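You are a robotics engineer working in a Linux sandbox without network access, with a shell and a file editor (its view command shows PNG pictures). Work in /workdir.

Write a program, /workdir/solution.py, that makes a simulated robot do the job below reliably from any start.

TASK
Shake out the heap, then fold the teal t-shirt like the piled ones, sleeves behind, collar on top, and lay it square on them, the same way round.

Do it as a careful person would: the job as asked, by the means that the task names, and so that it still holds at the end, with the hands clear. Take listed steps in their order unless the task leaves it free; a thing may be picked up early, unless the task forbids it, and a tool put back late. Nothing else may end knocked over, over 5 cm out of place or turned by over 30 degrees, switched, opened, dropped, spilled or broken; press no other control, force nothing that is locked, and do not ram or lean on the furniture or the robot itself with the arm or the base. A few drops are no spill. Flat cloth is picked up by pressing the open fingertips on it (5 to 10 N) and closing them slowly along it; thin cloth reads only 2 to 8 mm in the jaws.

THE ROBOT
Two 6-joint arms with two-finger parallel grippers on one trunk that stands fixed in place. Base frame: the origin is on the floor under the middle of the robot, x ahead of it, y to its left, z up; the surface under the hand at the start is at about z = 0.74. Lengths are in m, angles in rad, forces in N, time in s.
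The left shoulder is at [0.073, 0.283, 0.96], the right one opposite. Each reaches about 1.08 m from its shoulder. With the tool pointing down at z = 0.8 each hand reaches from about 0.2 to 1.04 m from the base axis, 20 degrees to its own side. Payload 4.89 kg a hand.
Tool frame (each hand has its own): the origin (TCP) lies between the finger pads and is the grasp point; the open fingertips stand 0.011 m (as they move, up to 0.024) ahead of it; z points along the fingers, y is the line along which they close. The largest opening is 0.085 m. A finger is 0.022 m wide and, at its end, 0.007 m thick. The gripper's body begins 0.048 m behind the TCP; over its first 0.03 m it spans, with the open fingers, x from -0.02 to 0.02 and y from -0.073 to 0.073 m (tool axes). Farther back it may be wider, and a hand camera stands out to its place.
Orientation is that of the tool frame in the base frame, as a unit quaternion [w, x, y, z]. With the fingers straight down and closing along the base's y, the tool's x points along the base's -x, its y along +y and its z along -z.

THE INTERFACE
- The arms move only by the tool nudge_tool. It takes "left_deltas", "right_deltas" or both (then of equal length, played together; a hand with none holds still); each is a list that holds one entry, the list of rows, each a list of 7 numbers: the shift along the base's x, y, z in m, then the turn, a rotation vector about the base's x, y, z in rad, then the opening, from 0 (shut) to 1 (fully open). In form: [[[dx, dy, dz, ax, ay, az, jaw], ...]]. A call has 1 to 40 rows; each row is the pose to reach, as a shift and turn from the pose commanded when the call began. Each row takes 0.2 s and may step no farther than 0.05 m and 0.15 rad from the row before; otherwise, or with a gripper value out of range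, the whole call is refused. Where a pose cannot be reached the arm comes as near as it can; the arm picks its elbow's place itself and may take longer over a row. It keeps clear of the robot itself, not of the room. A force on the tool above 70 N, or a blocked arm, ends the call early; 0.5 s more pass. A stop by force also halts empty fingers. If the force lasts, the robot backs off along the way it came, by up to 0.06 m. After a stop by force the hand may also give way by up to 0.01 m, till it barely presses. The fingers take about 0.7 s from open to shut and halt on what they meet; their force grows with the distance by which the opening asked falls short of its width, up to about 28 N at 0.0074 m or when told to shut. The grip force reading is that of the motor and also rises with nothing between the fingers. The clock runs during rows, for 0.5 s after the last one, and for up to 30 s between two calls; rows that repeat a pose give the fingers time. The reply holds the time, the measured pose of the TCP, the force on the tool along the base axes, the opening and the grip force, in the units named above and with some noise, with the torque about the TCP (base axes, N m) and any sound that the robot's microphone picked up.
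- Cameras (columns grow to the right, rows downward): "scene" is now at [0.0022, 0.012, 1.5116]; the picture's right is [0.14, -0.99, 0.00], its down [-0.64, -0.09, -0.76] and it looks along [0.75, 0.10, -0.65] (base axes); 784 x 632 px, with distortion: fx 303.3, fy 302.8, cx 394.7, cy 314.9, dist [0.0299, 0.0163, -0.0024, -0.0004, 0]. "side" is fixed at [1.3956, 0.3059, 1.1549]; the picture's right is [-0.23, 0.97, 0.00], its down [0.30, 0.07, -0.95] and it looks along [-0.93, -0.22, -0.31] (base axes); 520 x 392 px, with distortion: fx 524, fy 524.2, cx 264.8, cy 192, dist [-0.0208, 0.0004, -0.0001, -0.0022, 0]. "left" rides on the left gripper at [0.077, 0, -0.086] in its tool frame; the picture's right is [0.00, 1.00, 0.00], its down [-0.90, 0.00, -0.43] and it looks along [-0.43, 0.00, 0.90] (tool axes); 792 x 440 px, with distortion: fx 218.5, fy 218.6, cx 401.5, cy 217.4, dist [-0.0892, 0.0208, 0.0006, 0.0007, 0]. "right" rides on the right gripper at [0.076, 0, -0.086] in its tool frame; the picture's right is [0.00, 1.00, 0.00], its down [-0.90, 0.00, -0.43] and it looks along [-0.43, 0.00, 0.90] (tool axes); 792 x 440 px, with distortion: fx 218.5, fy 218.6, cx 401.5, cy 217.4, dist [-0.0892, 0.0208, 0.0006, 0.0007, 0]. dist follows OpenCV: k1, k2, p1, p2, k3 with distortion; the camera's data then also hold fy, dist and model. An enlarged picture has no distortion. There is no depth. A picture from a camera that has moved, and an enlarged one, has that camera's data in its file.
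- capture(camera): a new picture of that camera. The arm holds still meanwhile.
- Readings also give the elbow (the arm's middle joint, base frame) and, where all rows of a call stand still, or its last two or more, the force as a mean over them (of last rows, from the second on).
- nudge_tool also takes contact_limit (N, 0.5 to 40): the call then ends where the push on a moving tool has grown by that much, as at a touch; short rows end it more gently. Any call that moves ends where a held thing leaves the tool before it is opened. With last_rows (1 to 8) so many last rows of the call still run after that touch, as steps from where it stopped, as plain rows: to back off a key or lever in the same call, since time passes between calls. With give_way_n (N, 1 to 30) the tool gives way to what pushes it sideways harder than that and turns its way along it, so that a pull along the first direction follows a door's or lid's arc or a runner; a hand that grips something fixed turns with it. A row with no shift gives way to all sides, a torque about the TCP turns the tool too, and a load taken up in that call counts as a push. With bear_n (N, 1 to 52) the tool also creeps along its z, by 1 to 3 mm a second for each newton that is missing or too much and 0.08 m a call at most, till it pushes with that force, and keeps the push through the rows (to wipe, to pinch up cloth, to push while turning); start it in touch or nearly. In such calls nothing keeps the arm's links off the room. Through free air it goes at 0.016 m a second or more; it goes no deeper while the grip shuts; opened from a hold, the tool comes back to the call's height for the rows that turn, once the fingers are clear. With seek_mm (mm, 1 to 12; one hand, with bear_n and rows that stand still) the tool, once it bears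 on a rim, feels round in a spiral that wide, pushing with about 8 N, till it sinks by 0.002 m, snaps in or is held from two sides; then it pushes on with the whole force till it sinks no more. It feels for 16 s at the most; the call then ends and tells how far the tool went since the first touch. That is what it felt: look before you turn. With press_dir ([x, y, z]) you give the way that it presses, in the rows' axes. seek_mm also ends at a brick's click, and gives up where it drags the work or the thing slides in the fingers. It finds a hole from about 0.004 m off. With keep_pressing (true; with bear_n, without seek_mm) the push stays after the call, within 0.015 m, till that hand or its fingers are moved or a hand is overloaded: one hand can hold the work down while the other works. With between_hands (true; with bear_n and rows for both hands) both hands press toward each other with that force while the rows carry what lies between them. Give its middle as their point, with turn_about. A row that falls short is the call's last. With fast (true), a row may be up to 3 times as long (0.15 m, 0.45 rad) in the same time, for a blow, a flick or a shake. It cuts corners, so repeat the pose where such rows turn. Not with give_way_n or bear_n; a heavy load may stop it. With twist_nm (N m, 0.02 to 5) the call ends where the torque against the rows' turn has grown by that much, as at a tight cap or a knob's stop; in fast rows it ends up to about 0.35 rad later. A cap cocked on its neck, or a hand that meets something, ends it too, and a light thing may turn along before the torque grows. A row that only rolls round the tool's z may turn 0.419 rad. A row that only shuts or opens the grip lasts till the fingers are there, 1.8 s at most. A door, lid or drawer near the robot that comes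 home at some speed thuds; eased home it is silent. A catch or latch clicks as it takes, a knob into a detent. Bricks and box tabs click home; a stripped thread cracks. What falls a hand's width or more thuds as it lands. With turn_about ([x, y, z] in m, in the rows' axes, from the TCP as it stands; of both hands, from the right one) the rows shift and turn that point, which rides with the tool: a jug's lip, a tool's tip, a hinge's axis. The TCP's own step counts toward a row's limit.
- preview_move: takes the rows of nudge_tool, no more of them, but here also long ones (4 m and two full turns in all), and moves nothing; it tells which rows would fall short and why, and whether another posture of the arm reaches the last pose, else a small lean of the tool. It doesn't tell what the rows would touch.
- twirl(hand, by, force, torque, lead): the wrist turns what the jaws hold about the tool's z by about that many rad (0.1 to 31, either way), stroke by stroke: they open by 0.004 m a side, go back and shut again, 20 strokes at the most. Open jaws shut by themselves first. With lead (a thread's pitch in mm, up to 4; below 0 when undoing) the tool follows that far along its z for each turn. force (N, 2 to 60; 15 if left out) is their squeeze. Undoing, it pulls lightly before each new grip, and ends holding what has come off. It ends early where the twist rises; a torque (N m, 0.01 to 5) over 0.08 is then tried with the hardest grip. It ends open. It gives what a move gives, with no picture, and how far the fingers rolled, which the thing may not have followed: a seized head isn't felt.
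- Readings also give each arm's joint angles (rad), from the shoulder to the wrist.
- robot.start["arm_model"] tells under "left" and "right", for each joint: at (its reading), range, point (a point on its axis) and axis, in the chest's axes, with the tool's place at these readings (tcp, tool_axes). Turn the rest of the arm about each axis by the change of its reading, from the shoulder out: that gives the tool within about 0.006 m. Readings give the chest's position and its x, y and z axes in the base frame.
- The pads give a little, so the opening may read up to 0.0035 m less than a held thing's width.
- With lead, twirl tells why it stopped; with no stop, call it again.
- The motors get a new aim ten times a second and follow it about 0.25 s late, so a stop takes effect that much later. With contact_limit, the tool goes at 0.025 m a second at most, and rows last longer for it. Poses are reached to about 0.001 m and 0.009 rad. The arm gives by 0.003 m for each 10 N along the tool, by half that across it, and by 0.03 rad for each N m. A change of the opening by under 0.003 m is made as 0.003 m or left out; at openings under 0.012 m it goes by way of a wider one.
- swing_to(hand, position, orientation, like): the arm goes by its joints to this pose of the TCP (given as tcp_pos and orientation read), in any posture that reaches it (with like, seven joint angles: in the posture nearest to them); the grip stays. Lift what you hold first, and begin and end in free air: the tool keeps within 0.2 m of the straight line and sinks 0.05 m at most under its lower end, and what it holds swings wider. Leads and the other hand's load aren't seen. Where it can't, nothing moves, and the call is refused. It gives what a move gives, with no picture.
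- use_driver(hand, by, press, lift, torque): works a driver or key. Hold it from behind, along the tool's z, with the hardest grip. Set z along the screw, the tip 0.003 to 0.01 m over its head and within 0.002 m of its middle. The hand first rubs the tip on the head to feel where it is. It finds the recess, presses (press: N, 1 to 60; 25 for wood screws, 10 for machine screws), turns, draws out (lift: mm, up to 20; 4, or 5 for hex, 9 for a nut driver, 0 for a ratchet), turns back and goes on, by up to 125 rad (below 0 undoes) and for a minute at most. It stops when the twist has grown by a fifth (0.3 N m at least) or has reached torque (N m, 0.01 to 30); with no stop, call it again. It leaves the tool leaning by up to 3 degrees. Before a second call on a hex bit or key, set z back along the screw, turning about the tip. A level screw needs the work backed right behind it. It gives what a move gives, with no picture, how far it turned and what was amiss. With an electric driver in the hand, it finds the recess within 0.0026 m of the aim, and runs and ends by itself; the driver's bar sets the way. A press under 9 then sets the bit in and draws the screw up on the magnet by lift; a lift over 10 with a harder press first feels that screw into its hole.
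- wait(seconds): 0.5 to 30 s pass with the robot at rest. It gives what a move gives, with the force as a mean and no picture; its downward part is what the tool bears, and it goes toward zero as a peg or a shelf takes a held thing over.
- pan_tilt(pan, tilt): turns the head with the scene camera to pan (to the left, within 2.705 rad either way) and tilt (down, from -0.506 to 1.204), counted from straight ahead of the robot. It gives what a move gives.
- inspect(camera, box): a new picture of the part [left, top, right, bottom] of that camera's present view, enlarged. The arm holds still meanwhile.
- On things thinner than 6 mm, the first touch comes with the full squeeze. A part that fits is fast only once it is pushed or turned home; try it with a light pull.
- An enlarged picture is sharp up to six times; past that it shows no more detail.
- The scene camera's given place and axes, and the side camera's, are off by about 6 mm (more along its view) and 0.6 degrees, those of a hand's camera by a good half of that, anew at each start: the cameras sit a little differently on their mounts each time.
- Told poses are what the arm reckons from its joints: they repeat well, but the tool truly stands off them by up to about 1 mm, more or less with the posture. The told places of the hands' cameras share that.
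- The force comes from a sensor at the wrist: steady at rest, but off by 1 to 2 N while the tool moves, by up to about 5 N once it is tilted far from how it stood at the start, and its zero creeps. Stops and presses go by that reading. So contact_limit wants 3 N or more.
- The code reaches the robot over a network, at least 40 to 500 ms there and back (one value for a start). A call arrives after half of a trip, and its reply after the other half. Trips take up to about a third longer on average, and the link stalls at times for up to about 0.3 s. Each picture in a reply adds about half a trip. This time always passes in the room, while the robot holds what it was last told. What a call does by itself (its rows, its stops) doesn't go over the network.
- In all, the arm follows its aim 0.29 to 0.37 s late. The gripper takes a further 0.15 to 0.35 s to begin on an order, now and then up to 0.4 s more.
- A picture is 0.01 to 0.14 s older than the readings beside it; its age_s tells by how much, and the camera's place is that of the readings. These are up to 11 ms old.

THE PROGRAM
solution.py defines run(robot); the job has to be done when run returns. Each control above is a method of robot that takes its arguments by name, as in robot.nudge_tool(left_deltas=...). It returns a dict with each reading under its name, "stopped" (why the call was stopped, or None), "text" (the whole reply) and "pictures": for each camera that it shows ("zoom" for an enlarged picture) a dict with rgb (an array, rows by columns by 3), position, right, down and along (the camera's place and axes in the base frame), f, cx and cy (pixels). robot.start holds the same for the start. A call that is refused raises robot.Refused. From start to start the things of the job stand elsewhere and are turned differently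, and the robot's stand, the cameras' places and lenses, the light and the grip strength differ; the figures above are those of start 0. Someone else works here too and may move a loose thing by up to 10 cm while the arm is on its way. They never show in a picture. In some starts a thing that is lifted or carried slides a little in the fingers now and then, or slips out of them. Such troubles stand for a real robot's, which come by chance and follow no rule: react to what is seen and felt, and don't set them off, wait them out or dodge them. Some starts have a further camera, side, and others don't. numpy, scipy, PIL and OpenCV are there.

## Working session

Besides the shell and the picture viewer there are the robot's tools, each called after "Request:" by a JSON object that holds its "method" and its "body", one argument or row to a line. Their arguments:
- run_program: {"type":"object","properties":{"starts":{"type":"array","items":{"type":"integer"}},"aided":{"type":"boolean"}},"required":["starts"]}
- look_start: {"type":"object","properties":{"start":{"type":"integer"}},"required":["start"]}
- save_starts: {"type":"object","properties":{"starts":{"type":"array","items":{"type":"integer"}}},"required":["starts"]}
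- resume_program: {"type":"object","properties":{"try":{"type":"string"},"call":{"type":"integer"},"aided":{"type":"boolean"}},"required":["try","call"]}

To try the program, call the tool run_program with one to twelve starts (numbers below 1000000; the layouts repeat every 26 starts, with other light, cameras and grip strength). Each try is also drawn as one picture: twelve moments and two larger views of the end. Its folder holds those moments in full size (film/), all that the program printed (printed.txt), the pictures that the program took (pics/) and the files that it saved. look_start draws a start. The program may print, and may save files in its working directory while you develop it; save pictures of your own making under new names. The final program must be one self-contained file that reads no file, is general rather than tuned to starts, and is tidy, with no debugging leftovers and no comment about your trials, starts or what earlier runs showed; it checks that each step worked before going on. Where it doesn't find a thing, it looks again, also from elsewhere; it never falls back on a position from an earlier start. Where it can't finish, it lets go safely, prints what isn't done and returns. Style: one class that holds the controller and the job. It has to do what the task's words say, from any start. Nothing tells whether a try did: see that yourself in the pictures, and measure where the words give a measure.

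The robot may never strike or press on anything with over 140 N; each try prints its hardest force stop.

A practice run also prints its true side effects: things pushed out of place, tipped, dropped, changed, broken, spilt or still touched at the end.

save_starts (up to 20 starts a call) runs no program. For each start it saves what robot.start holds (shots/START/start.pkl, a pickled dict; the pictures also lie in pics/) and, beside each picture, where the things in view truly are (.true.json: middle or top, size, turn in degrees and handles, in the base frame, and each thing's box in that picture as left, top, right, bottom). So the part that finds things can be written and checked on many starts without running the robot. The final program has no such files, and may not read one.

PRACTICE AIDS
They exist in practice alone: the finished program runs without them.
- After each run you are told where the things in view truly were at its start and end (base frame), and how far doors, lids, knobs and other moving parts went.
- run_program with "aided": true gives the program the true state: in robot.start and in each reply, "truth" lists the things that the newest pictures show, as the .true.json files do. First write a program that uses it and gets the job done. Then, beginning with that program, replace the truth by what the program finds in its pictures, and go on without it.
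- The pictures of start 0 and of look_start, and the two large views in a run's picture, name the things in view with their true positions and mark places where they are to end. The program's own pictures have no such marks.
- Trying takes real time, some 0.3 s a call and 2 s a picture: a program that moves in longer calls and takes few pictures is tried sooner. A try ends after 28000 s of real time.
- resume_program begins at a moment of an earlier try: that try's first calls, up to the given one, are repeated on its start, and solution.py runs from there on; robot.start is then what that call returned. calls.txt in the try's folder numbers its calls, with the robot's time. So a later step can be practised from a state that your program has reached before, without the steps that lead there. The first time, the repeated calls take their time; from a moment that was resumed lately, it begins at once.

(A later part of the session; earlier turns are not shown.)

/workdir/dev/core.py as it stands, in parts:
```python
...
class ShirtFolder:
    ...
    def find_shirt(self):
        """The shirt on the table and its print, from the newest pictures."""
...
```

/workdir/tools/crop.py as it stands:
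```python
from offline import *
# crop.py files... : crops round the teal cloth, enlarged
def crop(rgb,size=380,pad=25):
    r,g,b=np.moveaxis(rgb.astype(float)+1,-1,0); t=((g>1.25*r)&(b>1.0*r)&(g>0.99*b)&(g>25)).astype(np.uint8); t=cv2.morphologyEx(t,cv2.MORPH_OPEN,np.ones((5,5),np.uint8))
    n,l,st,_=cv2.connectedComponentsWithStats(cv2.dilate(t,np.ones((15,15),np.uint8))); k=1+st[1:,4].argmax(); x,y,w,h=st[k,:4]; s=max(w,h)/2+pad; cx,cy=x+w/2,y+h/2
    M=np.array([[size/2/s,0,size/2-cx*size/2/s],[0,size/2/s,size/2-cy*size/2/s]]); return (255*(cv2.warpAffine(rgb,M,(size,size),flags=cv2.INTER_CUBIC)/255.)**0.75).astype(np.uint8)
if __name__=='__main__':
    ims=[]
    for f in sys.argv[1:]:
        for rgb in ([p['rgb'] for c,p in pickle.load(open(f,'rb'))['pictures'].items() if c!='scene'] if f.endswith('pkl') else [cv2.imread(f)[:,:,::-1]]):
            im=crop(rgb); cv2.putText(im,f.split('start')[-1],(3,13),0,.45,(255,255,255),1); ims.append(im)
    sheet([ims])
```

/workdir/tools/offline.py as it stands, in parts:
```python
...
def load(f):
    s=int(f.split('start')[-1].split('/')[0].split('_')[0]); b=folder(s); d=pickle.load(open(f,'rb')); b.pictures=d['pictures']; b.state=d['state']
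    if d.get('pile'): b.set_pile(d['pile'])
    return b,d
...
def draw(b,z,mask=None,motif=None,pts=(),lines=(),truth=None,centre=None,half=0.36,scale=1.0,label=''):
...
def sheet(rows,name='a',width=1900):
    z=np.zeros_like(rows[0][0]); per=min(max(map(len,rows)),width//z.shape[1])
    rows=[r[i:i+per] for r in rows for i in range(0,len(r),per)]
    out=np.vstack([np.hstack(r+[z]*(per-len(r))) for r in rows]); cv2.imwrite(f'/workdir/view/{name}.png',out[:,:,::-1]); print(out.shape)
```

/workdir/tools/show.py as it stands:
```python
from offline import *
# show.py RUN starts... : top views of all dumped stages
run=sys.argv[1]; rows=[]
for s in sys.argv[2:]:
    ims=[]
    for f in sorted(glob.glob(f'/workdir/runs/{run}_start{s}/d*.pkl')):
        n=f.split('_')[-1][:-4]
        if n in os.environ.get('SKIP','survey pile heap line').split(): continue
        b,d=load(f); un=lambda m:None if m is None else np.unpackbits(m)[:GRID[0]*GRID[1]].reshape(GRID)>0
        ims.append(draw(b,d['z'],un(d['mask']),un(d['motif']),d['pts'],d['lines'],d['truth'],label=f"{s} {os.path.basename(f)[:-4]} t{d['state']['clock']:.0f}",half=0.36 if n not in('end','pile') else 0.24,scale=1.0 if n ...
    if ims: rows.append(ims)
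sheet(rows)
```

Request:
{"method": "run_program", "body": {
  "starts": [7,8,12,14,15,18,19,20,21,22,24,25],
  "aided": true
}}

```text
start 7: the program ran to its end; ended at 171 s after 70 calls; force stops 1, the hardest at 70 N; side effects: class tee is still touched; picture: runs/006_start7/film.png
truly, at the start (base frame, m): teal t-shirt middle [0.669, 0.031, 0.775], its own corners (two of the hem, then the upper outer ends) [[0.589, 0.034, 0.742], [0.668, 0.056, 0.741], [0.689, -0.067, 0.741], [0.607, 0.103, 0.743]], the middle of its top edge [0.763, -0.019, 0.742], 18% lying open; folded teal t-shirt middle [0.545, -0.252, 0.771], turned -85.0 degrees; folded teal t-shirt middle [0.557, -0.244, 0.75], turned -87.0 degrees
truly, at the end (base frame, m): teal t-shirt middle [0.569, -0.187, 0.776], its own corners (two of the hem, then the upper outer ends) [[0.495, -0.369, 0.807], [0.424, -0.031, 0.789], [0.717, 0.028, 0.744], [0.492, -0.35, 0.78]], the middle of its top edge [0.707, -0.249, 0.76], 53% lying open; folded teal t-shirt middle [0.531, -0.233, 0.771], turned -95.0 degrees; folded teal t-shirt middle [0.541, -0.239, 0.75], turned -96.0 degrees

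start 8: the program ran to its end; ended at 171 s after 75 calls; force stops 0; side effects: class tee is still touched; picture: runs/006_start8/film.png
truly, at the start (base frame, m): teal t-shirt middle [0.772, -0.028, 0.775], its own corners (two of the hem, then the upper outer ends) [[0.692, -0.031, 0.742], [0.768, -0.002, 0.741], [0.801, -0.123, 0.741], [0.704, 0.038, 0.743]], the middle of its top edge [0.87, -0.068, 0.742], 18% lying open; folded teal t-shirt middle [0.603, -0.318, 0.771], turned -95.0 degrees; folded teal t-shirt middle [0.613, -0.32, 0.75], turned -97.0 degrees
truly, at the end (base frame, m): teal t-shirt middle [0.826, 0.095, 0.757], its own corners (two of the hem, then the upper outer ends) [[0.66, 0.118, 0.75], [0.896, 0.324, 0.759], [0.864, 0.297, 0.79], [0.869, -0.206, 0.755]], the middle of its top edge [0.768, 0.054, 0.753], 31% lying open; folded teal t-shirt middle [0.613, -0.32, 0.75], turned -97.0 degrees; folded teal t-shirt middle [0.603, -0.318, 0.771], turned -95.0 degrees

start 12: the program ran to its end; ended at 173 s after 81 calls; force stops 0; side effects: class tee is still touched; picture: runs/006_start12/film.png
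truly, at the start (base frame, m): teal t-shirt middle [0.675, 0.028, 0.775], its own corners (two of the hem, then the upper outer ends) [[0.595, 0.034, 0.742], [0.674, 0.054, 0.741], [0.693, -0.07, 0.741], [0.615, 0.102, 0.743]], the middle of its top edge [0.768, -0.023, 0.742], 18% lying open; folded teal t-shirt middle [0.532, -0.268, 0.771], turned -89.0 degrees; folded teal t-shirt middle [0.541, -0.264, 0.75], turned -92.0 degrees
truly, at the end (base frame, m): teal t-shirt middle [0.692, 0.168, 0.745], its own corners (two of the hem, then the upper outer ends) [[0.836, -0.067, 0.76], [0.602, -0.082, 0.752], [0.43, 0.241, 0.741], [0.898, 0.313, 0.76]], the middle of its top edge [0.66, 0.374, 0.742], 85% lying open; folded teal t-shirt middle [0.541, -0.264, 0.75], turned -92.0 degrees; folded teal t-shirt middle [0.533, -0.268, 0.771], turned -89.0 degrees

start 14: the program ran to its end; ended at 182 s after 74 calls; force stops 1, the hardest at 70 N; side effects: class tee is still touched; picture: runs/006_start14/film.png
truly, at the start (base frame, m): teal t-shirt middle [0.77, 0.038, 0.775], its own corners (two of the hem, then the upper outer ends) [[0.69, 0.027, 0.742], [0.764, 0.062, 0.741], [0.807, -0.055, 0.741], [0.696, 0.097, 0.743]], the middle of its top edge [0.871, 0.006, 0.742], 18% lying open; folded teal t-shirt middle [0.58, -0.268, 0.771], turned -89.0 degrees; folded teal t-shirt middle [0.589, -0.264, 0.75], turned -92.0 degrees
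truly, at the end (base frame, m): teal t-shirt middle [0.676, 0.205, 0.752], its own corners (two of the hem, then the upper outer ends) [[0.769, 0.264, 0.749], [0.751, 0.121, 0.758], [0.756, 0.172, 0.749], [0.737, 0.186, 0.747]], the middle of its top edge [0.804, 0.228, 0.742], 31% lying open; folded teal t-shirt middle [0.589, -0.264, 0.75], turned -92.0 degrees; folded teal t-shirt middle [0.579, -0.268, 0.771], turned -90.0 degrees

start 15: the program ran to its end; ended at 170 s after 73 calls; force stops 0; side effects: class tee is still touched; picture: runs/006_start15/film.png
truly, at the start (base frame, m): teal t-shirt middle [0.732, -0.02, 0.775], its own corners (two of the hem, then the upper outer ends) [[0.652, -0.024, 0.742], [0.728, 0.005, 0.741], [0.761, -0.116, 0.741], [0.664, 0.046, 0.743]], the middle of its top edge [0.83, -0.06, 0.742], 18% lying open; folded teal t-shirt middle [0.512, -0.317, 0.771], turned -91.0 degrees; folded teal t-shirt middle [0.521, -0.315, 0.75], turned -94.0 degrees
truly, at the end (base frame, m): teal t-shirt middle [0.759, 0.031, 0.746], its own corners (two of the hem, then the upper outer ends) [[0.842, -0.18, 0.762], [0.653, -0.004, 0.756], [0.854, 0.316, 0.762], [0.566, -0.121, 0.749]], the middle of its top edge [0.629, 0.158, 0.742], 63% lying open; folded teal t-shirt middle [0.521, -0.315, 0.75], turned -94.0 degrees; folded teal t-shirt middle [0.513, -0.317, 0.771], turned -91.0 degrees

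start 18: the program ran to its end; ended at 165 s after 99 calls; force stops 0; side effects: none; picture: runs/006_start18/film.png
truly, at the start (base frame, m): teal t-shirt middle [0.728, 0.027, 0.775], its own corners (two of the hem, then the upper outer ends) [[0.648, 0.014, 0.742], [0.721, 0.051, 0.741], [0.767, -0.065, 0.741], [0.652, 0.085, 0.743]], the middle of its top edge [0.83, -0.002, 0.742], 18% lying open; folded teal t-shirt middle [0.56, -0.256, 0.771], turned -84.0 degrees; folded teal t-shirt middle [0.572, -0.247, 0.75], turned -87.0 degrees
truly, at the end (base frame, m): teal t-shirt middle [0.594, 0.269, 0.758], its own corners (two of the hem, then the upper outer ends) [[0.581, 0.234, 0.755], [0.548, 0.499, 0.744], [0.547, 0.304, 0.741], [0.699, 0.153, 0.741]], the middle of its top edge [0.53, 0.091, 0.742], 30% lying open; folded teal t-shirt middle [0.572, -0.247, 0.75], turned -87.0 degrees; folded teal t-shirt middle [0.56, -0.256, 0.771], turned -84.0 degrees

start 19: the program ran to its end; ended at 194 s after 88 calls; force stops 0; side effects: class tee is still touched; picture: runs/006_start19/film.png
truly, at the start (base frame, m): teal t-shirt middle [0.775, 0.026, 0.775], its own corners (two of the hem, then the upper outer ends) [[0.696, 0.019, 0.742], [0.771, 0.051, 0.741], [0.808, -0.068, 0.741], [0.704, 0.089, 0.743]], the middle of its top edge [0.875, -0.01, 0.742], 18% lying open; folded teal t-shirt middle [0.568, -0.271, 0.771], turned -89.0 degrees; folded teal t-shirt middle [0.576, -0.267, 0.75], turned -92.0 degrees
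truly, at the end (base frame, m): teal t-shirt middle [0.766, 0.113, 0.749], its own corners (two of the hem, then the upper outer ends) [[0.663, 0.183, 0.742], [0.891, 0.378, 0.768], [0.541, 0.215, 0.746], [0.873, -0.152, 0.759]], the middle of its top edge [0.67, -0.042, 0.742], 59% lying open; folded teal t-shirt middle [0.576, -0.267, 0.75], turned -92.0 degrees; folded teal t-shirt middle [0.568, -0.271, 0.771], turned -89.0 degrees

start 20: the program ran to its end; ended at 174 s after 69 calls; force stops 0; side effects: class tee is still touched; picture: runs/006_start20/film.png
truly, at the start (base frame, m): teal t-shirt middle [0.74, -0.085, 0.775], its own corners (two of the hem, then the upper outer ends) [[0.664, -0.061, 0.742], [0.746, -0.06, 0.741], [0.734, -0.185, 0.741], [0.699, 0.0, 0.743]], the middle of its top edge [0.819, -0.157, 0.742], 18% lying open; folded teal t-shirt middle [0.564, -0.357, 0.771], turned -82.0 degrees; folded teal t-shirt middle [0.576, -0.346, 0.75], turned -85.0 degrees
truly, at the end (base frame, m): teal t-shirt middle [0.657, 0.173, 0.745], its own corners (two of the hem, then the upper outer ends) [[0.905, 0.02, 0.755], [0.89, 0.332, 0.743], [0.538, 0.429, 0.741], [0.542, -0.097, 0.748]], the middle of its top edge [0.462, 0.167, 0.742], 91% lying open; folded teal t-shirt middle [0.576, -0.346, 0.75], turned -85.0 degrees; folded teal t-shirt middle [0.564, -0.357, 0.771], turned -82.0 degrees

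start 21: the program ran to its end; ended at 168 s after 67 calls; force stops 0; side effects: class tee is still touched; picture: runs/006_start21/film.png
truly, at the start (base frame, m): teal t-shirt middle [0.737, 0.041, 0.775], its own corners (two of the hem, then the upper outer ends) [[0.663, 0.072, 0.742], [0.745, 0.065, 0.741], [0.722, -0.058, 0.741], [0.704, 0.13, 0.743]], the middle of its top edge [0.808, -0.038, 0.742], 18% lying open; folded teal t-shirt middle [0.567, -0.266, 0.771], turned -82.0 degrees; folded teal t-shirt middle [0.579, -0.255, 0.75], turned -85.0 degrees
truly, at the end (base frame, m): teal t-shirt middle [0.789, 0.092, 0.752], its own corners (two of the hem, then the upper outer ends) [[0.809, 0.329, 0.78], [0.695, 0.204, 0.742], [0.819, -0.157, 0.758], [0.657, 0.077, 0.742]], the middle of its top edge [0.854, -0.086, 0.748], 37% lying open; folded teal t-shirt middle [0.588, -0.261, 0.75], turned -83.0 degrees; folded teal t-shirt middle [0.575, -0.275, 0.771], turned -76.0 degrees

start 22: the program ran to its end; ended at 168 s after 160 calls; force stops 0; side effects: none; picture: runs/006_start22/film.png
truly, at the start (base frame, m): teal t-shirt middle [0.678, 0.058, 0.775], its own corners (two of the hem, then the upper outer ends) [[0.599, 0.072, 0.742], [0.68, 0.084, 0.741], [0.685, -0.041, 0.741], [0.626, 0.138, 0.743]], the middle of its top edge [0.765, -0.003, 0.742], 18% lying open; folded teal t-shirt middle [0.565, -0.272, 0.771], turned -85.0 degrees; folded teal t-shirt middle [0.577, -0.264, 0.75], turned -88.0 degrees
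truly, at the end (base frame, m): teal t-shirt middle [0.654, 0.283, 0.766], its own corners (two of the hem, then the upper outer ends) [[0.736, 0.367, 0.759], [0.624, 0.368, 0.742], [0.712, 0.384, 0.741], [0.58, 0.189, 0.741]], the middle of its top edge [0.732, 0.275, 0.744], 21% lying open

start 24: the program ran to its end; ended at 167 s after 75 calls; force stops 0; side effects: class tee is still touched; picture: runs/006_start24/film.png
truly, at the start (base frame, m): teal t-shirt middle [0.617, 0.076, 0.775], its own corners (two of the hem, then the upper outer ends) [[0.542, 0.106, 0.742], [0.624, 0.101, 0.741], [0.604, -0.023, 0.741], [0.582, 0.164, 0.743]], the middle of its top edge [0.69, -0.001, 0.742], 18% lying open; folded teal t-shirt middle [0.522, -0.213, 0.771], turned -94.0 degrees; folded teal t-shirt middle [0.532, -0.214, 0.75], turned -96.0 degrees
truly, at the end (base frame, m): teal t-shirt middle [0.774, 0.134, 0.752], its own corners (two of the hem, then the upper outer ends) [[0.867, 0.421, 0.757], [0.629, 0.231, 0.742], [0.827, -0.108, 0.759], [0.647, 0.148, 0.749]], the middle of its top edge [0.836, -0.044, 0.762], 36% lying open; folded teal t-shirt middle [0.532, -0.214, 0.75], turned -96.0 degrees; folded teal t-shirt middle [0.523, -0.213, 0.771], turned -94.0 degrees

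start 25: the program ran to its end; ended at 174 s after 84 calls; force stops 0; side effects: none; picture: runs/006_start25/film.png
truly, at the start (base frame, m): teal t-shirt middle [0.778, -0.118, 0.775], its own corners (two of the hem, then the upper outer ends) [[0.699, -0.128, 0.742], [0.773, -0.093, 0.741], [0.814, -0.212, 0.741], [0.705, -0.057, 0.743]], the middle of its top edge [0.879, -0.151, 0.742], 18% lying open; folded teal t-shirt middle [0.551, -0.393, 0.771], turned -88.0 degrees; folded teal t-shirt middle [0.559, -0.388, 0.75], turned -91.0 degrees
truly, at the end (base frame, m): teal t-shirt middle [0.531, -0.387, 0.79], its own corners (two of the hem, then the upper outer ends) [[0.628, -0.322, 0.796], [0.644, -0.508, 0.782], [0.561, -0.414, 0.787], [0.585, -0.363, 0.799]], the middle of its top edge [0.653, -0.395, 0.787], 33% lying open; folded teal t-shirt middle [0.549, -0.393, 0.771], turned -89.0 degrees; folded teal t-shirt middle [0.559, -0.388, 0.75], turned -91.0 degrees
```

```bash
cd /workdir; grep -H -e trouble -e '  !' runs/006_*/log.txt | grep -v "stops so far" | cut -c15-200 | awk '{k=$0; gsub(/[0-9.]+/,"",k); if(!(k in s)||s[k]<2)print; s[k]++}' | head -50; grep -h ^pile runs/006*/log.txt | cut -c1-130 | head -4; cd tools; sed -i "s/half=0.36 if n not in('end','pile') else 0.24,scale=1.0 if n not in('end','pile') else 1.5/half=0.33 if n not in('end','pile','packet') else 0.165,scale=0.88 if n not in('end','pile','packet') else 1.76/" show.py;  python3 show.py 006 7 8 12 14 15 18; cp ../view/a.png ../view/b.png;  python3 show.py 006 19 20 21 22 24 25
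```

```text
12/log.txt:      ! stopped in row 7 (right hand): the force on the tool changed by as much as was asked; the commanded pose now lies on the row's line, as far along as the tool got
14/log.txt:      ! stopped in row 8 (right hand): the force on the tool changed by as much as was asked; the commanded pose now lies on the row's line, as far along as the tool got
14/log.txt:      ! stopped in row 32 (right hand): the force on the tool passed its limit at 70 N (the readings are from after the stop); the commanded pose is now the measured one
14/log.txt: ('trouble', RuntimeError('stopped in row 32 (right hand): the force on the tool passed its limit at 70 N (the readings are from after the stop); the commanded pose is now the
18/log.txt: ('trouble', RuntimeError('the left hand holds no cloth'))
18/log.txt: ('trouble', RuntimeError('the left hand holds no cloth'))
22/log.txt:      ! stopped in row 14 (right hand): the held thing left the tool; the commanded pose is now the measured one
22/log.txt: ('trouble', RuntimeError('stopped in row 14 (right hand): the held thing left the tool; the commanded pose is now the measured one'))
22/log.txt:      ! right hand out of reach, approached as far as the arm can: row 6 (row 6: joint 3 at its end (1 is at the shoulder); short by 0.048 m and 0.0 rad)
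22/log.txt: ('trouble', RuntimeError('a hand could not reach its place'))
22/log.txt:      ! right hand out of reach, approached as far as the arm can: row 1 (row 1: joint 3 at its end (1 is at the shoulder); short by 0.015 m and 0.0 rad)
22/log.txt: ('trouble', RuntimeError('a hand could not reach its place'))
22/log.txt:      ! left hand out of reach, approached as far as the arm can: row 1 (row 1: joint 3 at its end (1 is at the shoulder); short by 0.011 m and 0.0 rad)
22/log.txt:      ! left hand out of reach, approached as far as the arm can: row 1 (row 1: joint 3 at its end (1 is at the shoulder); short by 0.005 m and 0.0 rad)
7/log.txt:      ! stopped in row 28 (right hand): the force on the tool passed its limit at 70 N (the readings are from after the stop); the commanded pose is now the measured one
7/log.txt: ('trouble', RuntimeError('stopped in row 28 (right hand): the force on the tool passed its limit at 70 N (the readings are from after the stop); the commanded pose is now the 
pile {'middle': [0.529, -0.274], 'width': 0.201, 'length': 0.216, 'turn': -0.0, 'filled': 0.985, 'z': 0.768, 'top': 0.778}
pile {'middle': [0.576, -0.268], 'width': 0.203, 'length': 0.216, 'turn': 0.0, 'filled': 0.979, 'z': 0.772, 'top': 0.782}
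pile {'middle': [0.507, -0.319], 'width': 0.198, 'length': 0.215, 'turn': -0.032, 'filled': 0.993, 'z': 0.768, 'top': 0.778}
pile {'middle': [0.555, -0.259], 'width': 0.2, 'length': 0.214, 'turn': 0.091, 'filled': 0.994, 'z': 0.772, 'top': 0.782}
(1160, 1160, 3)
(1160, 1624, 3)
```

View /workdir/view/b.png

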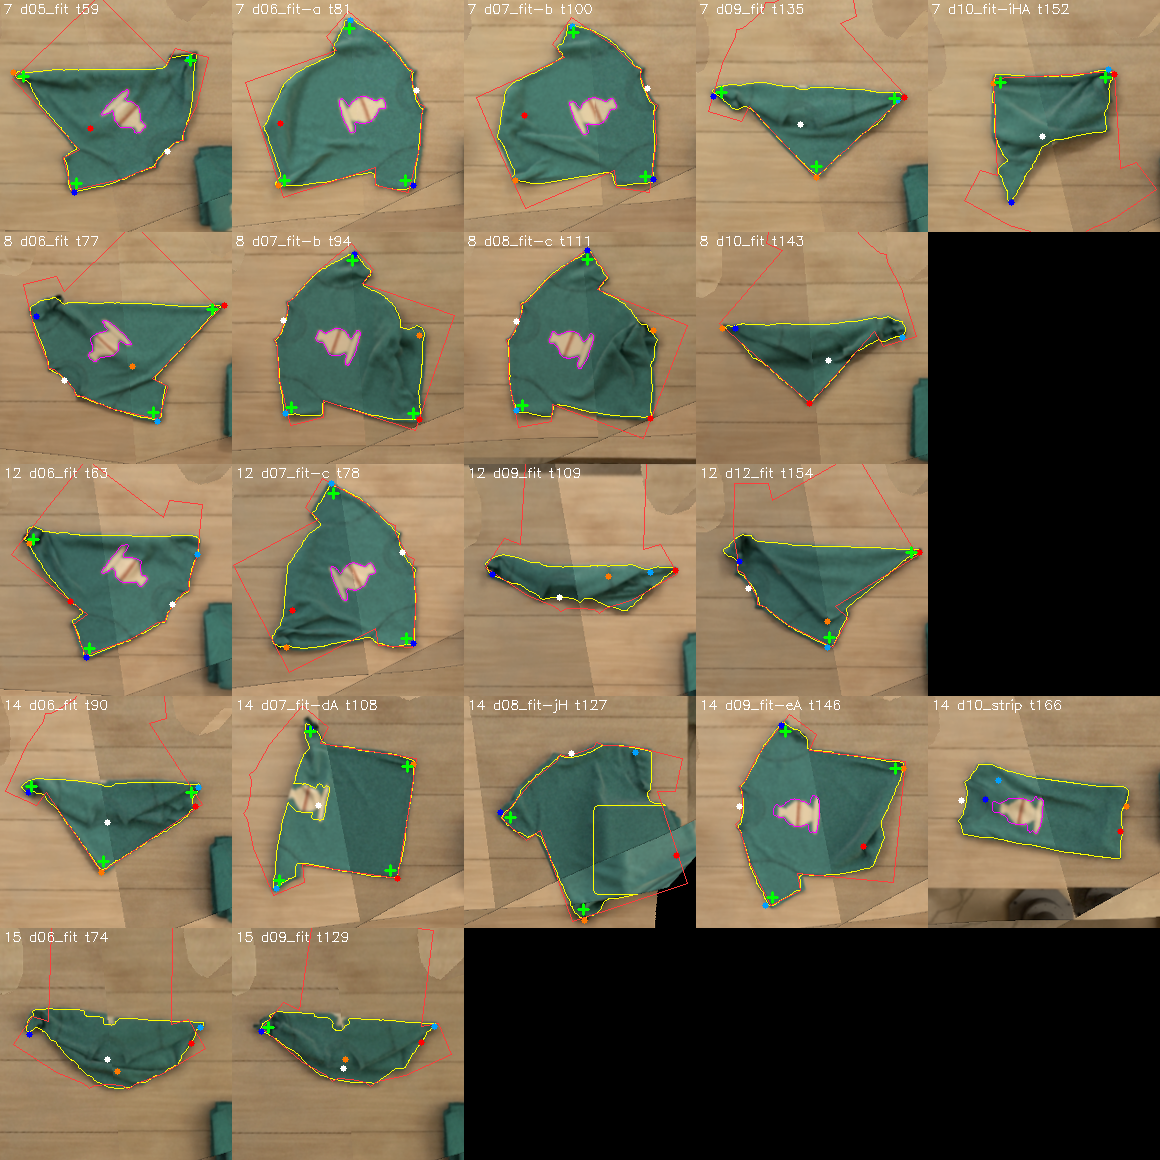

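View /workdir/view/a.png

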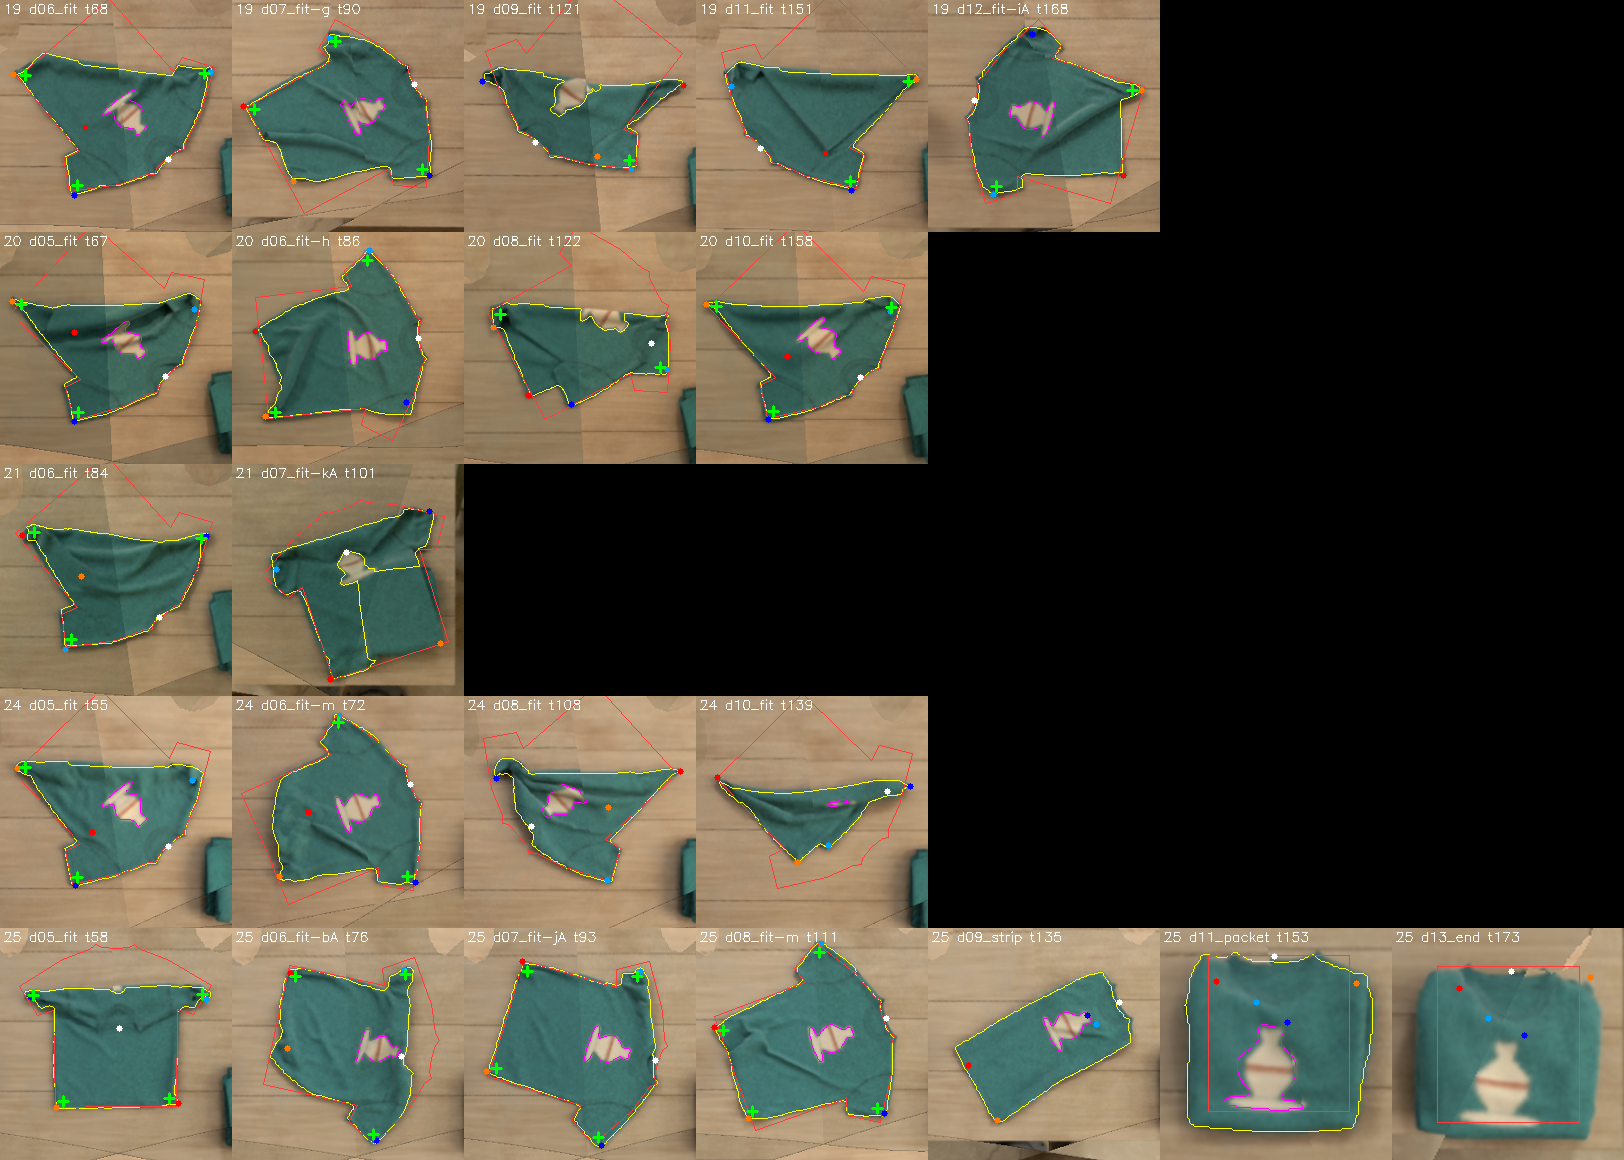

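```bash
cd /workdir; grep -B6 -A3 "passed its limit" runs/006_start14/log.txt | cut -c1-230 | head -12; grep -B5 -A3 "passed its limit" runs/006_start7/log.txt | cut -c1-230 | head -10; grep -B8 "holds no cloth" runs/006_start18/log.txt | cut -c1-200 | head -12;  grep -B4 -A12 "left the tool" runs/006_start22/log.txt | cut -c1-200 | head -22
```

```text
SPREAD -jH {'left': array([-0.154, -0.432]), 'right': array([ 0.154, -0.432])}
  [47] nudge n=7  cpu 0.5 real 8 t=113.1 l [0.835, 0.019, 0.764] w0.0467 F[-2, -1, 4] | r [0.539, 0.067, 0.765] w0.0467 F[-1, 0, 2]
  [48] nudge n=9 {'bear_n': 7.0} cpu 0.0 real 36 t=115.9 l [0.836, 0.02, 0.767] w0.0064 F[-1, 2, 8] | r [0.539, 0.067, 0.767] w0.0035 F[0, 2, 6]
 ('site', (0.008834314989881784, ([ 0.45, -0.24]), 0.3490658503988659, -0.008749999776482583))
  [49] nudge n=32  cpu 0.2 real 109 t=123.6 l [0.43, -0.085, 0.8] w0.0035 F[0, 0, 0] | r [0.539, -0.373, 0.808] w0.0035 F[0, 1, 4]
      ! stops so far: 1, the hardest at 70 N
      ! stopped in row 32 (right hand): the force on the tool passed its limit at 70 N (the readings are from after the stop); the commanded pose is now the measured one
 ('trouble', RuntimeError('stopped in row 32 (right hand): the force on the tool passed its limit at 70 N (the readings are from after the stop); the commanded pose is now the measured one'))
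  [50] nudge n=12  cpu 0.0 real 27 t=127.2 l [0.667, 0.331, 1.14] w0.0851 F[0, -1, 0] | r [0.71, 0.02, 1.137] w0.0848 F[0, 0, -1]
      ! stops so far: 1, the hardest at 70 N
fit-jH {'origin': [0.854, -0.11], 'axes': [[0.316, -0.949], [0.949, 0.316]], 'explained': 0.533, 'outside': 0.0, 'open': 0.568, 'front': 0.0}
  [68] nudge n=7  cpu 0.3 real 11 t=155.6 l [0.848, 0.311, 0.764] w0.0472 F[0, 0, 3] | r [0.86, 0.014, 0.766] w0.0468 F[0, 0, 5]
  [69] nudge n=9 {'bear_n': 7.0} cpu 0.0 real 148 t=164.5 l [0.847, 0.312, 0.767] w0.0085 F[-1, 0, 7] | r [0.86, 0.014, 0.769] w0.0072 F[-2, 0, 6]
 ('site', (0.018395756669996866, ([ 0.43, -0.2 ]), 0.17453292519943295, -0.0012499999441206455))
  [70] nudge n=28  cpu 0.1 real 153 t=171.2 l [0.428, -0.048, 0.799] w0.0043 F[0, 1, 1] | r [0.487, -0.345, 0.805] w0.0065 F[0, 0, 0]
      ! stops so far: 1, the hardest at 70 N
      ! stopped in row 28 (right hand): the force on the tool passed its limit at 70 N (the readings are from after the stop); the commanded pose is now the measured one
 ('trouble', RuntimeError('stopped in row 28 (right hand): the force on the tool passed its limit at 70 N (the readings are from after the stop); the commanded pose is now the measured one'))
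 ('site', (0.07726894159241629, ([0.57, 0.5 ]), 0.0, 0.05791805030626618))
  [29] nudge n=23  cpu 0.0 real 103 t=56.6 l [0.569, 0.501, 0.776] w0.0052 F[0, 1, 1] | r [0.6, -0.31, 1.14] w0.0848 F[0, 0, 0]
  [30] nudge n=4  cpu 0.0 real 23 t=58.5 l [0.569, 0.501, 0.776] w0.0052 F[0, 0, 0] | r [0.57, 0.051, 1.14] w0.0848 F[0, 0, 0]
   truth line open 0.29 [[0.581, 0.235, 0.757], [0.557, 0.484, 0.754], [0.547, 0.304, 0.741], [0.699, 0.149, 0.741]] [0.535, 0.092, 0.742] top 0.796
  [33] nudge n=15  cpu 0.1 real 33 t=63.0 l [0.599, 0.31, 1.14] w0.0852 F[0, 1, 0] | r [0.602, 0.074, 0.765] w0.0468 F[0, 0, 1]
  [34] nudge n=9 {'bear_n': 7.0} cpu 0.0 real 39 t=66.7 l [0.599, 0.31, 1.14] w0.0852 F[0, 1, -1] | r [0.602, 0.075, 0.766] w0.0048 F[-1, -1, 9]
  [35] nudge n=10  cpu 0.0 real 26 t=69.5 l [0.542, 0.376, 1.14] w0.0852 F[0, 0, 0] | r [0.636, 0.084, 1.136] w0.0852 F[0, 0, 0]
  [39] nudge n=13  cpu 0.2 real 11 t=74.0 l [0.6, 0.11, 0.8] w0.0 F[0, 1, 0] | r [0.598, -0.311, 1.14] w0.0852 F[0, 0, 0]
 ('trouble', RuntimeError('the left hand holds no cloth'))
  [40] nudge n=10  cpu 0.0 real 4 t=77.0 l [0.539, 0.378, 1.14] w0.0852 F[0, 0, 0] | r [0.637, 0.088, 1.14] w0.0852 F[0, 0, 0]
  [44] nudge n=13  cpu 0.2 real 13 t=82.1 l [0.6, 0.11, 0.8] w0.0 F[0, 1, 0] | r [0.599, -0.312, 1.14] w0.0852 F[0, 0, 0]
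 ('trouble', RuntimeError('the left hand holds no cloth'))
  [21] nudge n=14  cpu 0.1 real 59 t=29.3 l [0.598, 0.311, 1.136] w0.0853 F[0, 0, 0] | r [0.448, 0.178, 0.764] w0.0472 F[0, 0, 1]
  [22] nudge n=9 {'bear_n': 7.0} cpu 0.0 real 42 t=31.8 l [0.598, 0.311, 1.137] w0.0853 F[0, 0, 0] | r [0.448, 0.179, 0.766] w0.005 F[0, 0, 9]
 ('site', (0.0695390450466521, ([ 0.85, -0.28]), 0.3490658503988659, 0.05583791478692157))
  [23] nudge n=24  cpu 0.1 real 82 t=35.2 l [0.607, 0.475, 1.14] w0.0853 F[0, 0, 1] | r [0.65, 0.269, 1.332] w0.0 F[-2, 0, 1]
      ! stopped in row 14 (right hand): the held thing left the tool; the commanded pose is now the measured one
 ('trouble', RuntimeError('stopped in row 14 (right hand): the held thing left the tool; the commanded pose is now the measured one'))
  [24] nudge n=9  cpu 0.0 real 17 t=37.3 l [0.607, 0.475, 1.264] w0.0853 F[0, 0, 0] | r [0.625, 0.24, 1.42] w0.0853 F[-2, 0, 0]
      ! right hand out of reach, approached as far as the arm can: row 6 (row 6: joint 3 at its end (1 is at the shoulder); short by 0.048 m and 0.0 rad)
 ('trouble', RuntimeError('a hand could not reach its place'))
  [25] nudge n=10  cpu 0.0 real 3 t=38.2 l [0.607, 0.475, 1.266] w0.0853 F[0, 0, 0] | r [0.625, 0.238, 1.423] w0.0853 F[-2, 0, 0]
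      ! right hand out of reach, approached as far as the arm can: row 1 (row 1: joint 3 at its end (1 is at the shoulder); short by 0.015 m and 0.0 rad)
  [26] nudge n=9  cpu 0.0 real 1 t=39.1 l [0.607, 0.475, 1.268] w0.0853 F[1, 0, 0] | r [0.623, 0.238, 1.424] w0.0853 F[-2, 0, 0]
      ! right hand out of reach, approached as far as the arm can: row 1 (row 1: joint 3 at its end (1 is at the shoulder); short by 0.029 m and 0.0 rad)
  [27] nudge n=8  cpu 0.0 real 2 t=40.0 l [0.607, 0.475, 1.269] w0.0853 F[0, 0, 0] | r [0.623, 0.238, 1.427] w0.0853 F[-2, 0, 0]
      ! right hand out of reach, approached as far as the arm can: row 1 (row 1: joint 3 at its end (1 is at the shoulder); short by 0.029 m and 0.0 rad)
  [28] nudge n=7  cpu 0.0 real 2 t=40.9 l [0.608, 0.475, 1.269] w0.0853 F[0, 0, 0] | r [0.622, 0.237, 1.428] w0.0853 F[-2, 0, 0]
      ! right hand out of reach, approached as far as the arm can: row 1 (row 1: joint 3 at its end (1 is at the shoulder); short by 0.028 m and 0.017 rad)
  [29] nudge n=6  cpu 0.0 real 2 t=41.8 l [0.606, 0.475, 1.318] w0.0853 F[1, 0, 0] | r [0.618, 0.231, 1.436] w0.0853 F[-2, 0, 0]
```

```bash
cd /workdir; sed -n '/SIDEFOLD/,$p' runs/006_start25/log.txt | cut -c1-250 | grep -v site; sed -n '/SIDEFOLD/,$p' runs/006_start14/log.txt | cut -c1-250 | grep -e ^strip -e truth -e SIDE; cd tools; R=../runs/006_start; python3 crop.py ${R}25/c*side.png ${R}25/c10_hang_scene.png ${R}25/d09_strip.pkl ${R}25/d11_packet.pkl ${R}14/c*side.png  ${R}14/c11_hang_scene.png; cp ../view/a.png ../view/b.png; python3 - <<'EOF'
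from offline import *
ims=[]
for f in sorted(glob.glob('../runs/005*/d*heap.pkl'))[:8]:
    b,d=load(f); m,mo=b.find_shirt(); ims.append(draw(b,0.744,m,mo,truth=d['truth'],label=f[8:-4],half=0.15,scale=2))
sheet([ims])
EOF
```

```text
SIDEFOLD {'left': array([ 0.118, -0.447]), 'right': array([ 0.118, -0.032])}
  [55] nudge n=7  cpu 0.7 real 7 t=114.2 l [0.537, 0.267, 0.762] w0.0597 F[0, 0, 2] | r [0.676, -0.124, 0.762] w0.06 F[0, 0, 1]
  [56] nudge n=9 {'bear_n': 7.0} cpu 0.0 real 108 t=124.6 l [0.538, 0.266, 0.767] w0.0045 F[1, 0, 5] | r [0.677, -0.124, 0.766] w0.0045 F[0, -1, 7]
  [57] nudge n=34  cpu 0.1 real 108 t=132.2 l [0.485, 0.18, 0.769] w0.0045 F[0, 0, 0] | r [0.694, -0.18, 0.77] w0.0045 F[1, 0, 0]
  [58] nudge n=12  cpu 0.0 real 26 t=135.4 l [0.67, 0.202, 1.14] w0.0852 F[0, 0, 0] | r [0.692, -0.097, 1.14] w0.0852 F[0, 0, 0]
strip {'mark': [0.723, -0.019], 'axes': [[0.507, -0.862], [0.862, 0.507]], 'collar': 0.168, 'hem': -0.309, 'edges': {1: ([-0.034,  0.106]), -1: ([ 0.008, -0.128])}, 'widths': [0.228, 0.246], 'ragged': 0.007, 'offset': 0.011}
   truth strip open 0.63 [[0.615, 0.258, 0.742], [0.46, 0.178, 0.742], [0.757, -0.08, 0.754], [0.731, -0.104, 0.743]] [0.794, -0.17, 0.742] top 0.763
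  [63] nudge n=5  cpu 0.0 real 7 t=138.3 l [0.763, 0.091, 0.768] w0.06 F[0, 0, 1] | r [0.59, -0.011, 0.768] w0.06 F[-1, 0, 1]
  [64] nudge n=10 {'bear_n': 7.0} cpu 0.0 real 44 t=141.7 l [0.763, 0.091, 0.768] w0.0063 F[0, 0, 8] | r [0.592, -0.011, 0.769] w0.0072 F[0, 0, 10]
  [65] nudge n=17  cpu 0.0 real 63 t=145.9 l [0.846, 0.305, 1.039] w0.006 F[0, -1, 0] | r [0.846, 0.094, 1.038] w0.0063 F[-1, 2, 0]
   truth hang open 0.11 [[0.836, 0.278, 0.814], [0.825, 0.106, 0.807], [0.842, 0.175, 0.879], [0.863, 0.221, 0.852]] [0.878, 0.203, 0.799] top 1.043
  [68] nudge n=12  cpu 0.0 real 55 t=149.7 l [0.574, 0.306, 0.775] w0.006 F[1, -1, 2] | r [0.575, 0.095, 0.776] w0.0069 F[1, 0, 5]
  [69] nudge n=11  cpu 0.0 real 41 t=152.9 l [0.638, 0.344, 1.138] w0.0852 F[0, 0, 0] | r [0.705, 0.044, 1.138] w0.0852 F[-1, 0, 0]
packet {'middle': [0.664, 0.202], 'width': 0.255, 'length': 0.242, 'turn': -0.0, 'filled': 0.993, 'target': [0.68, 0.2], 'tturn': 0.0}
   truth packet open 0.35 [[0.754, 0.289, 0.75], [0.75, 0.09, 0.742], [0.695, 0.188, 0.746], [0.724, 0.232, 0.757]] [0.789, 0.207, 0.742] top 0.78
  [74] nudge n=7  cpu 0.0 real 10 t=156.2 l [0.561, 0.311, 0.776] w0.0597 F[0, 0, 0] | r [0.561, 0.095, 0.776] w0.0597 F[0, 0, 1]
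  [75] nudge n=10 {'bear_n': 7.0} cpu 0.0 real 101 t=161.2 l [0.561, 0.31, 0.77] w0.006 F[-1, 1, 8] | r [0.562, 0.097, 0.771] w0.0063 F[1, 1, 7]
  [76] nudge n=18  cpu 0.0 real 86 t=165.6 l [0.715, -0.28, 1.082] w0.006 F[0, -1, 0] | r [0.715, -0.504, 1.081] w0.006 F[-1, 0, 1]
   truth hang open 0.1 [[0.726, -0.327, 0.866], [0.74, -0.491, 0.85], [0.709, -0.415, 0.938], [0.714, -0.37, 0.903]] [0.734, -0.391, 0.851] top 1.087
  [79] nudge n=13  cpu 0.0 real 64 t=169.5 l [0.443, -0.278, 0.816] w0.006 F[0, -1, 1] | r [0.443, -0.503, 0.816] w0.006 F[0, 2, 2]
  [80] nudge n=13  cpu 0.0 real 37 t=172.9 l [0.599, -0.254, 1.04] w0.0852 F[0, 0, 0] | r [0.474, -0.498, 1.039] w0.0852 F[0, 0, 1]
   truth end open 0.33 [[0.628, -0.322, 0.796], [0.644, -0.508, 0.782], [0.561, -0.414, 0.787], [0.585, -0.363, 0.799]] [0.653, -0.395, 0.787] top 0.814
SIDEFOLD {'left': array([ 0.118, -0.034]), 'right': array([ 0.118, -0.426])}
strip {'mark': [0.565, 0.227], 'axes': [[0.166, 0.986], [-0.986, 0.166]], 'collar': 0.172, 'hem': -0.292, 'edges': {1: ([-0.004,  0.088]), -1: ([ 0.006, -0.108])}, 'widths': [0.195, 0.199], 'ragged': 0.013, 'offset': 0.01}
   truth strip open 0.53 [[0.51, -0.052, 0.742], [0.582, -0.068, 0.742], [0.603, 0.33, 0.75], [0.656, 0.294, 0.741]] [0.599, 0.399, 0.742] top 0.768
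   truth hang open 0.1 [[0.847, 0.262, 0.804], [0.849, 0.133, 0.809], [0.853, 0.178, 0.832], [0.84, 0.188, 0.838]] [0.873, 0.23, 0.779] top 1.036
(1140, 1900, 3)
(480, 1680, 3)
```

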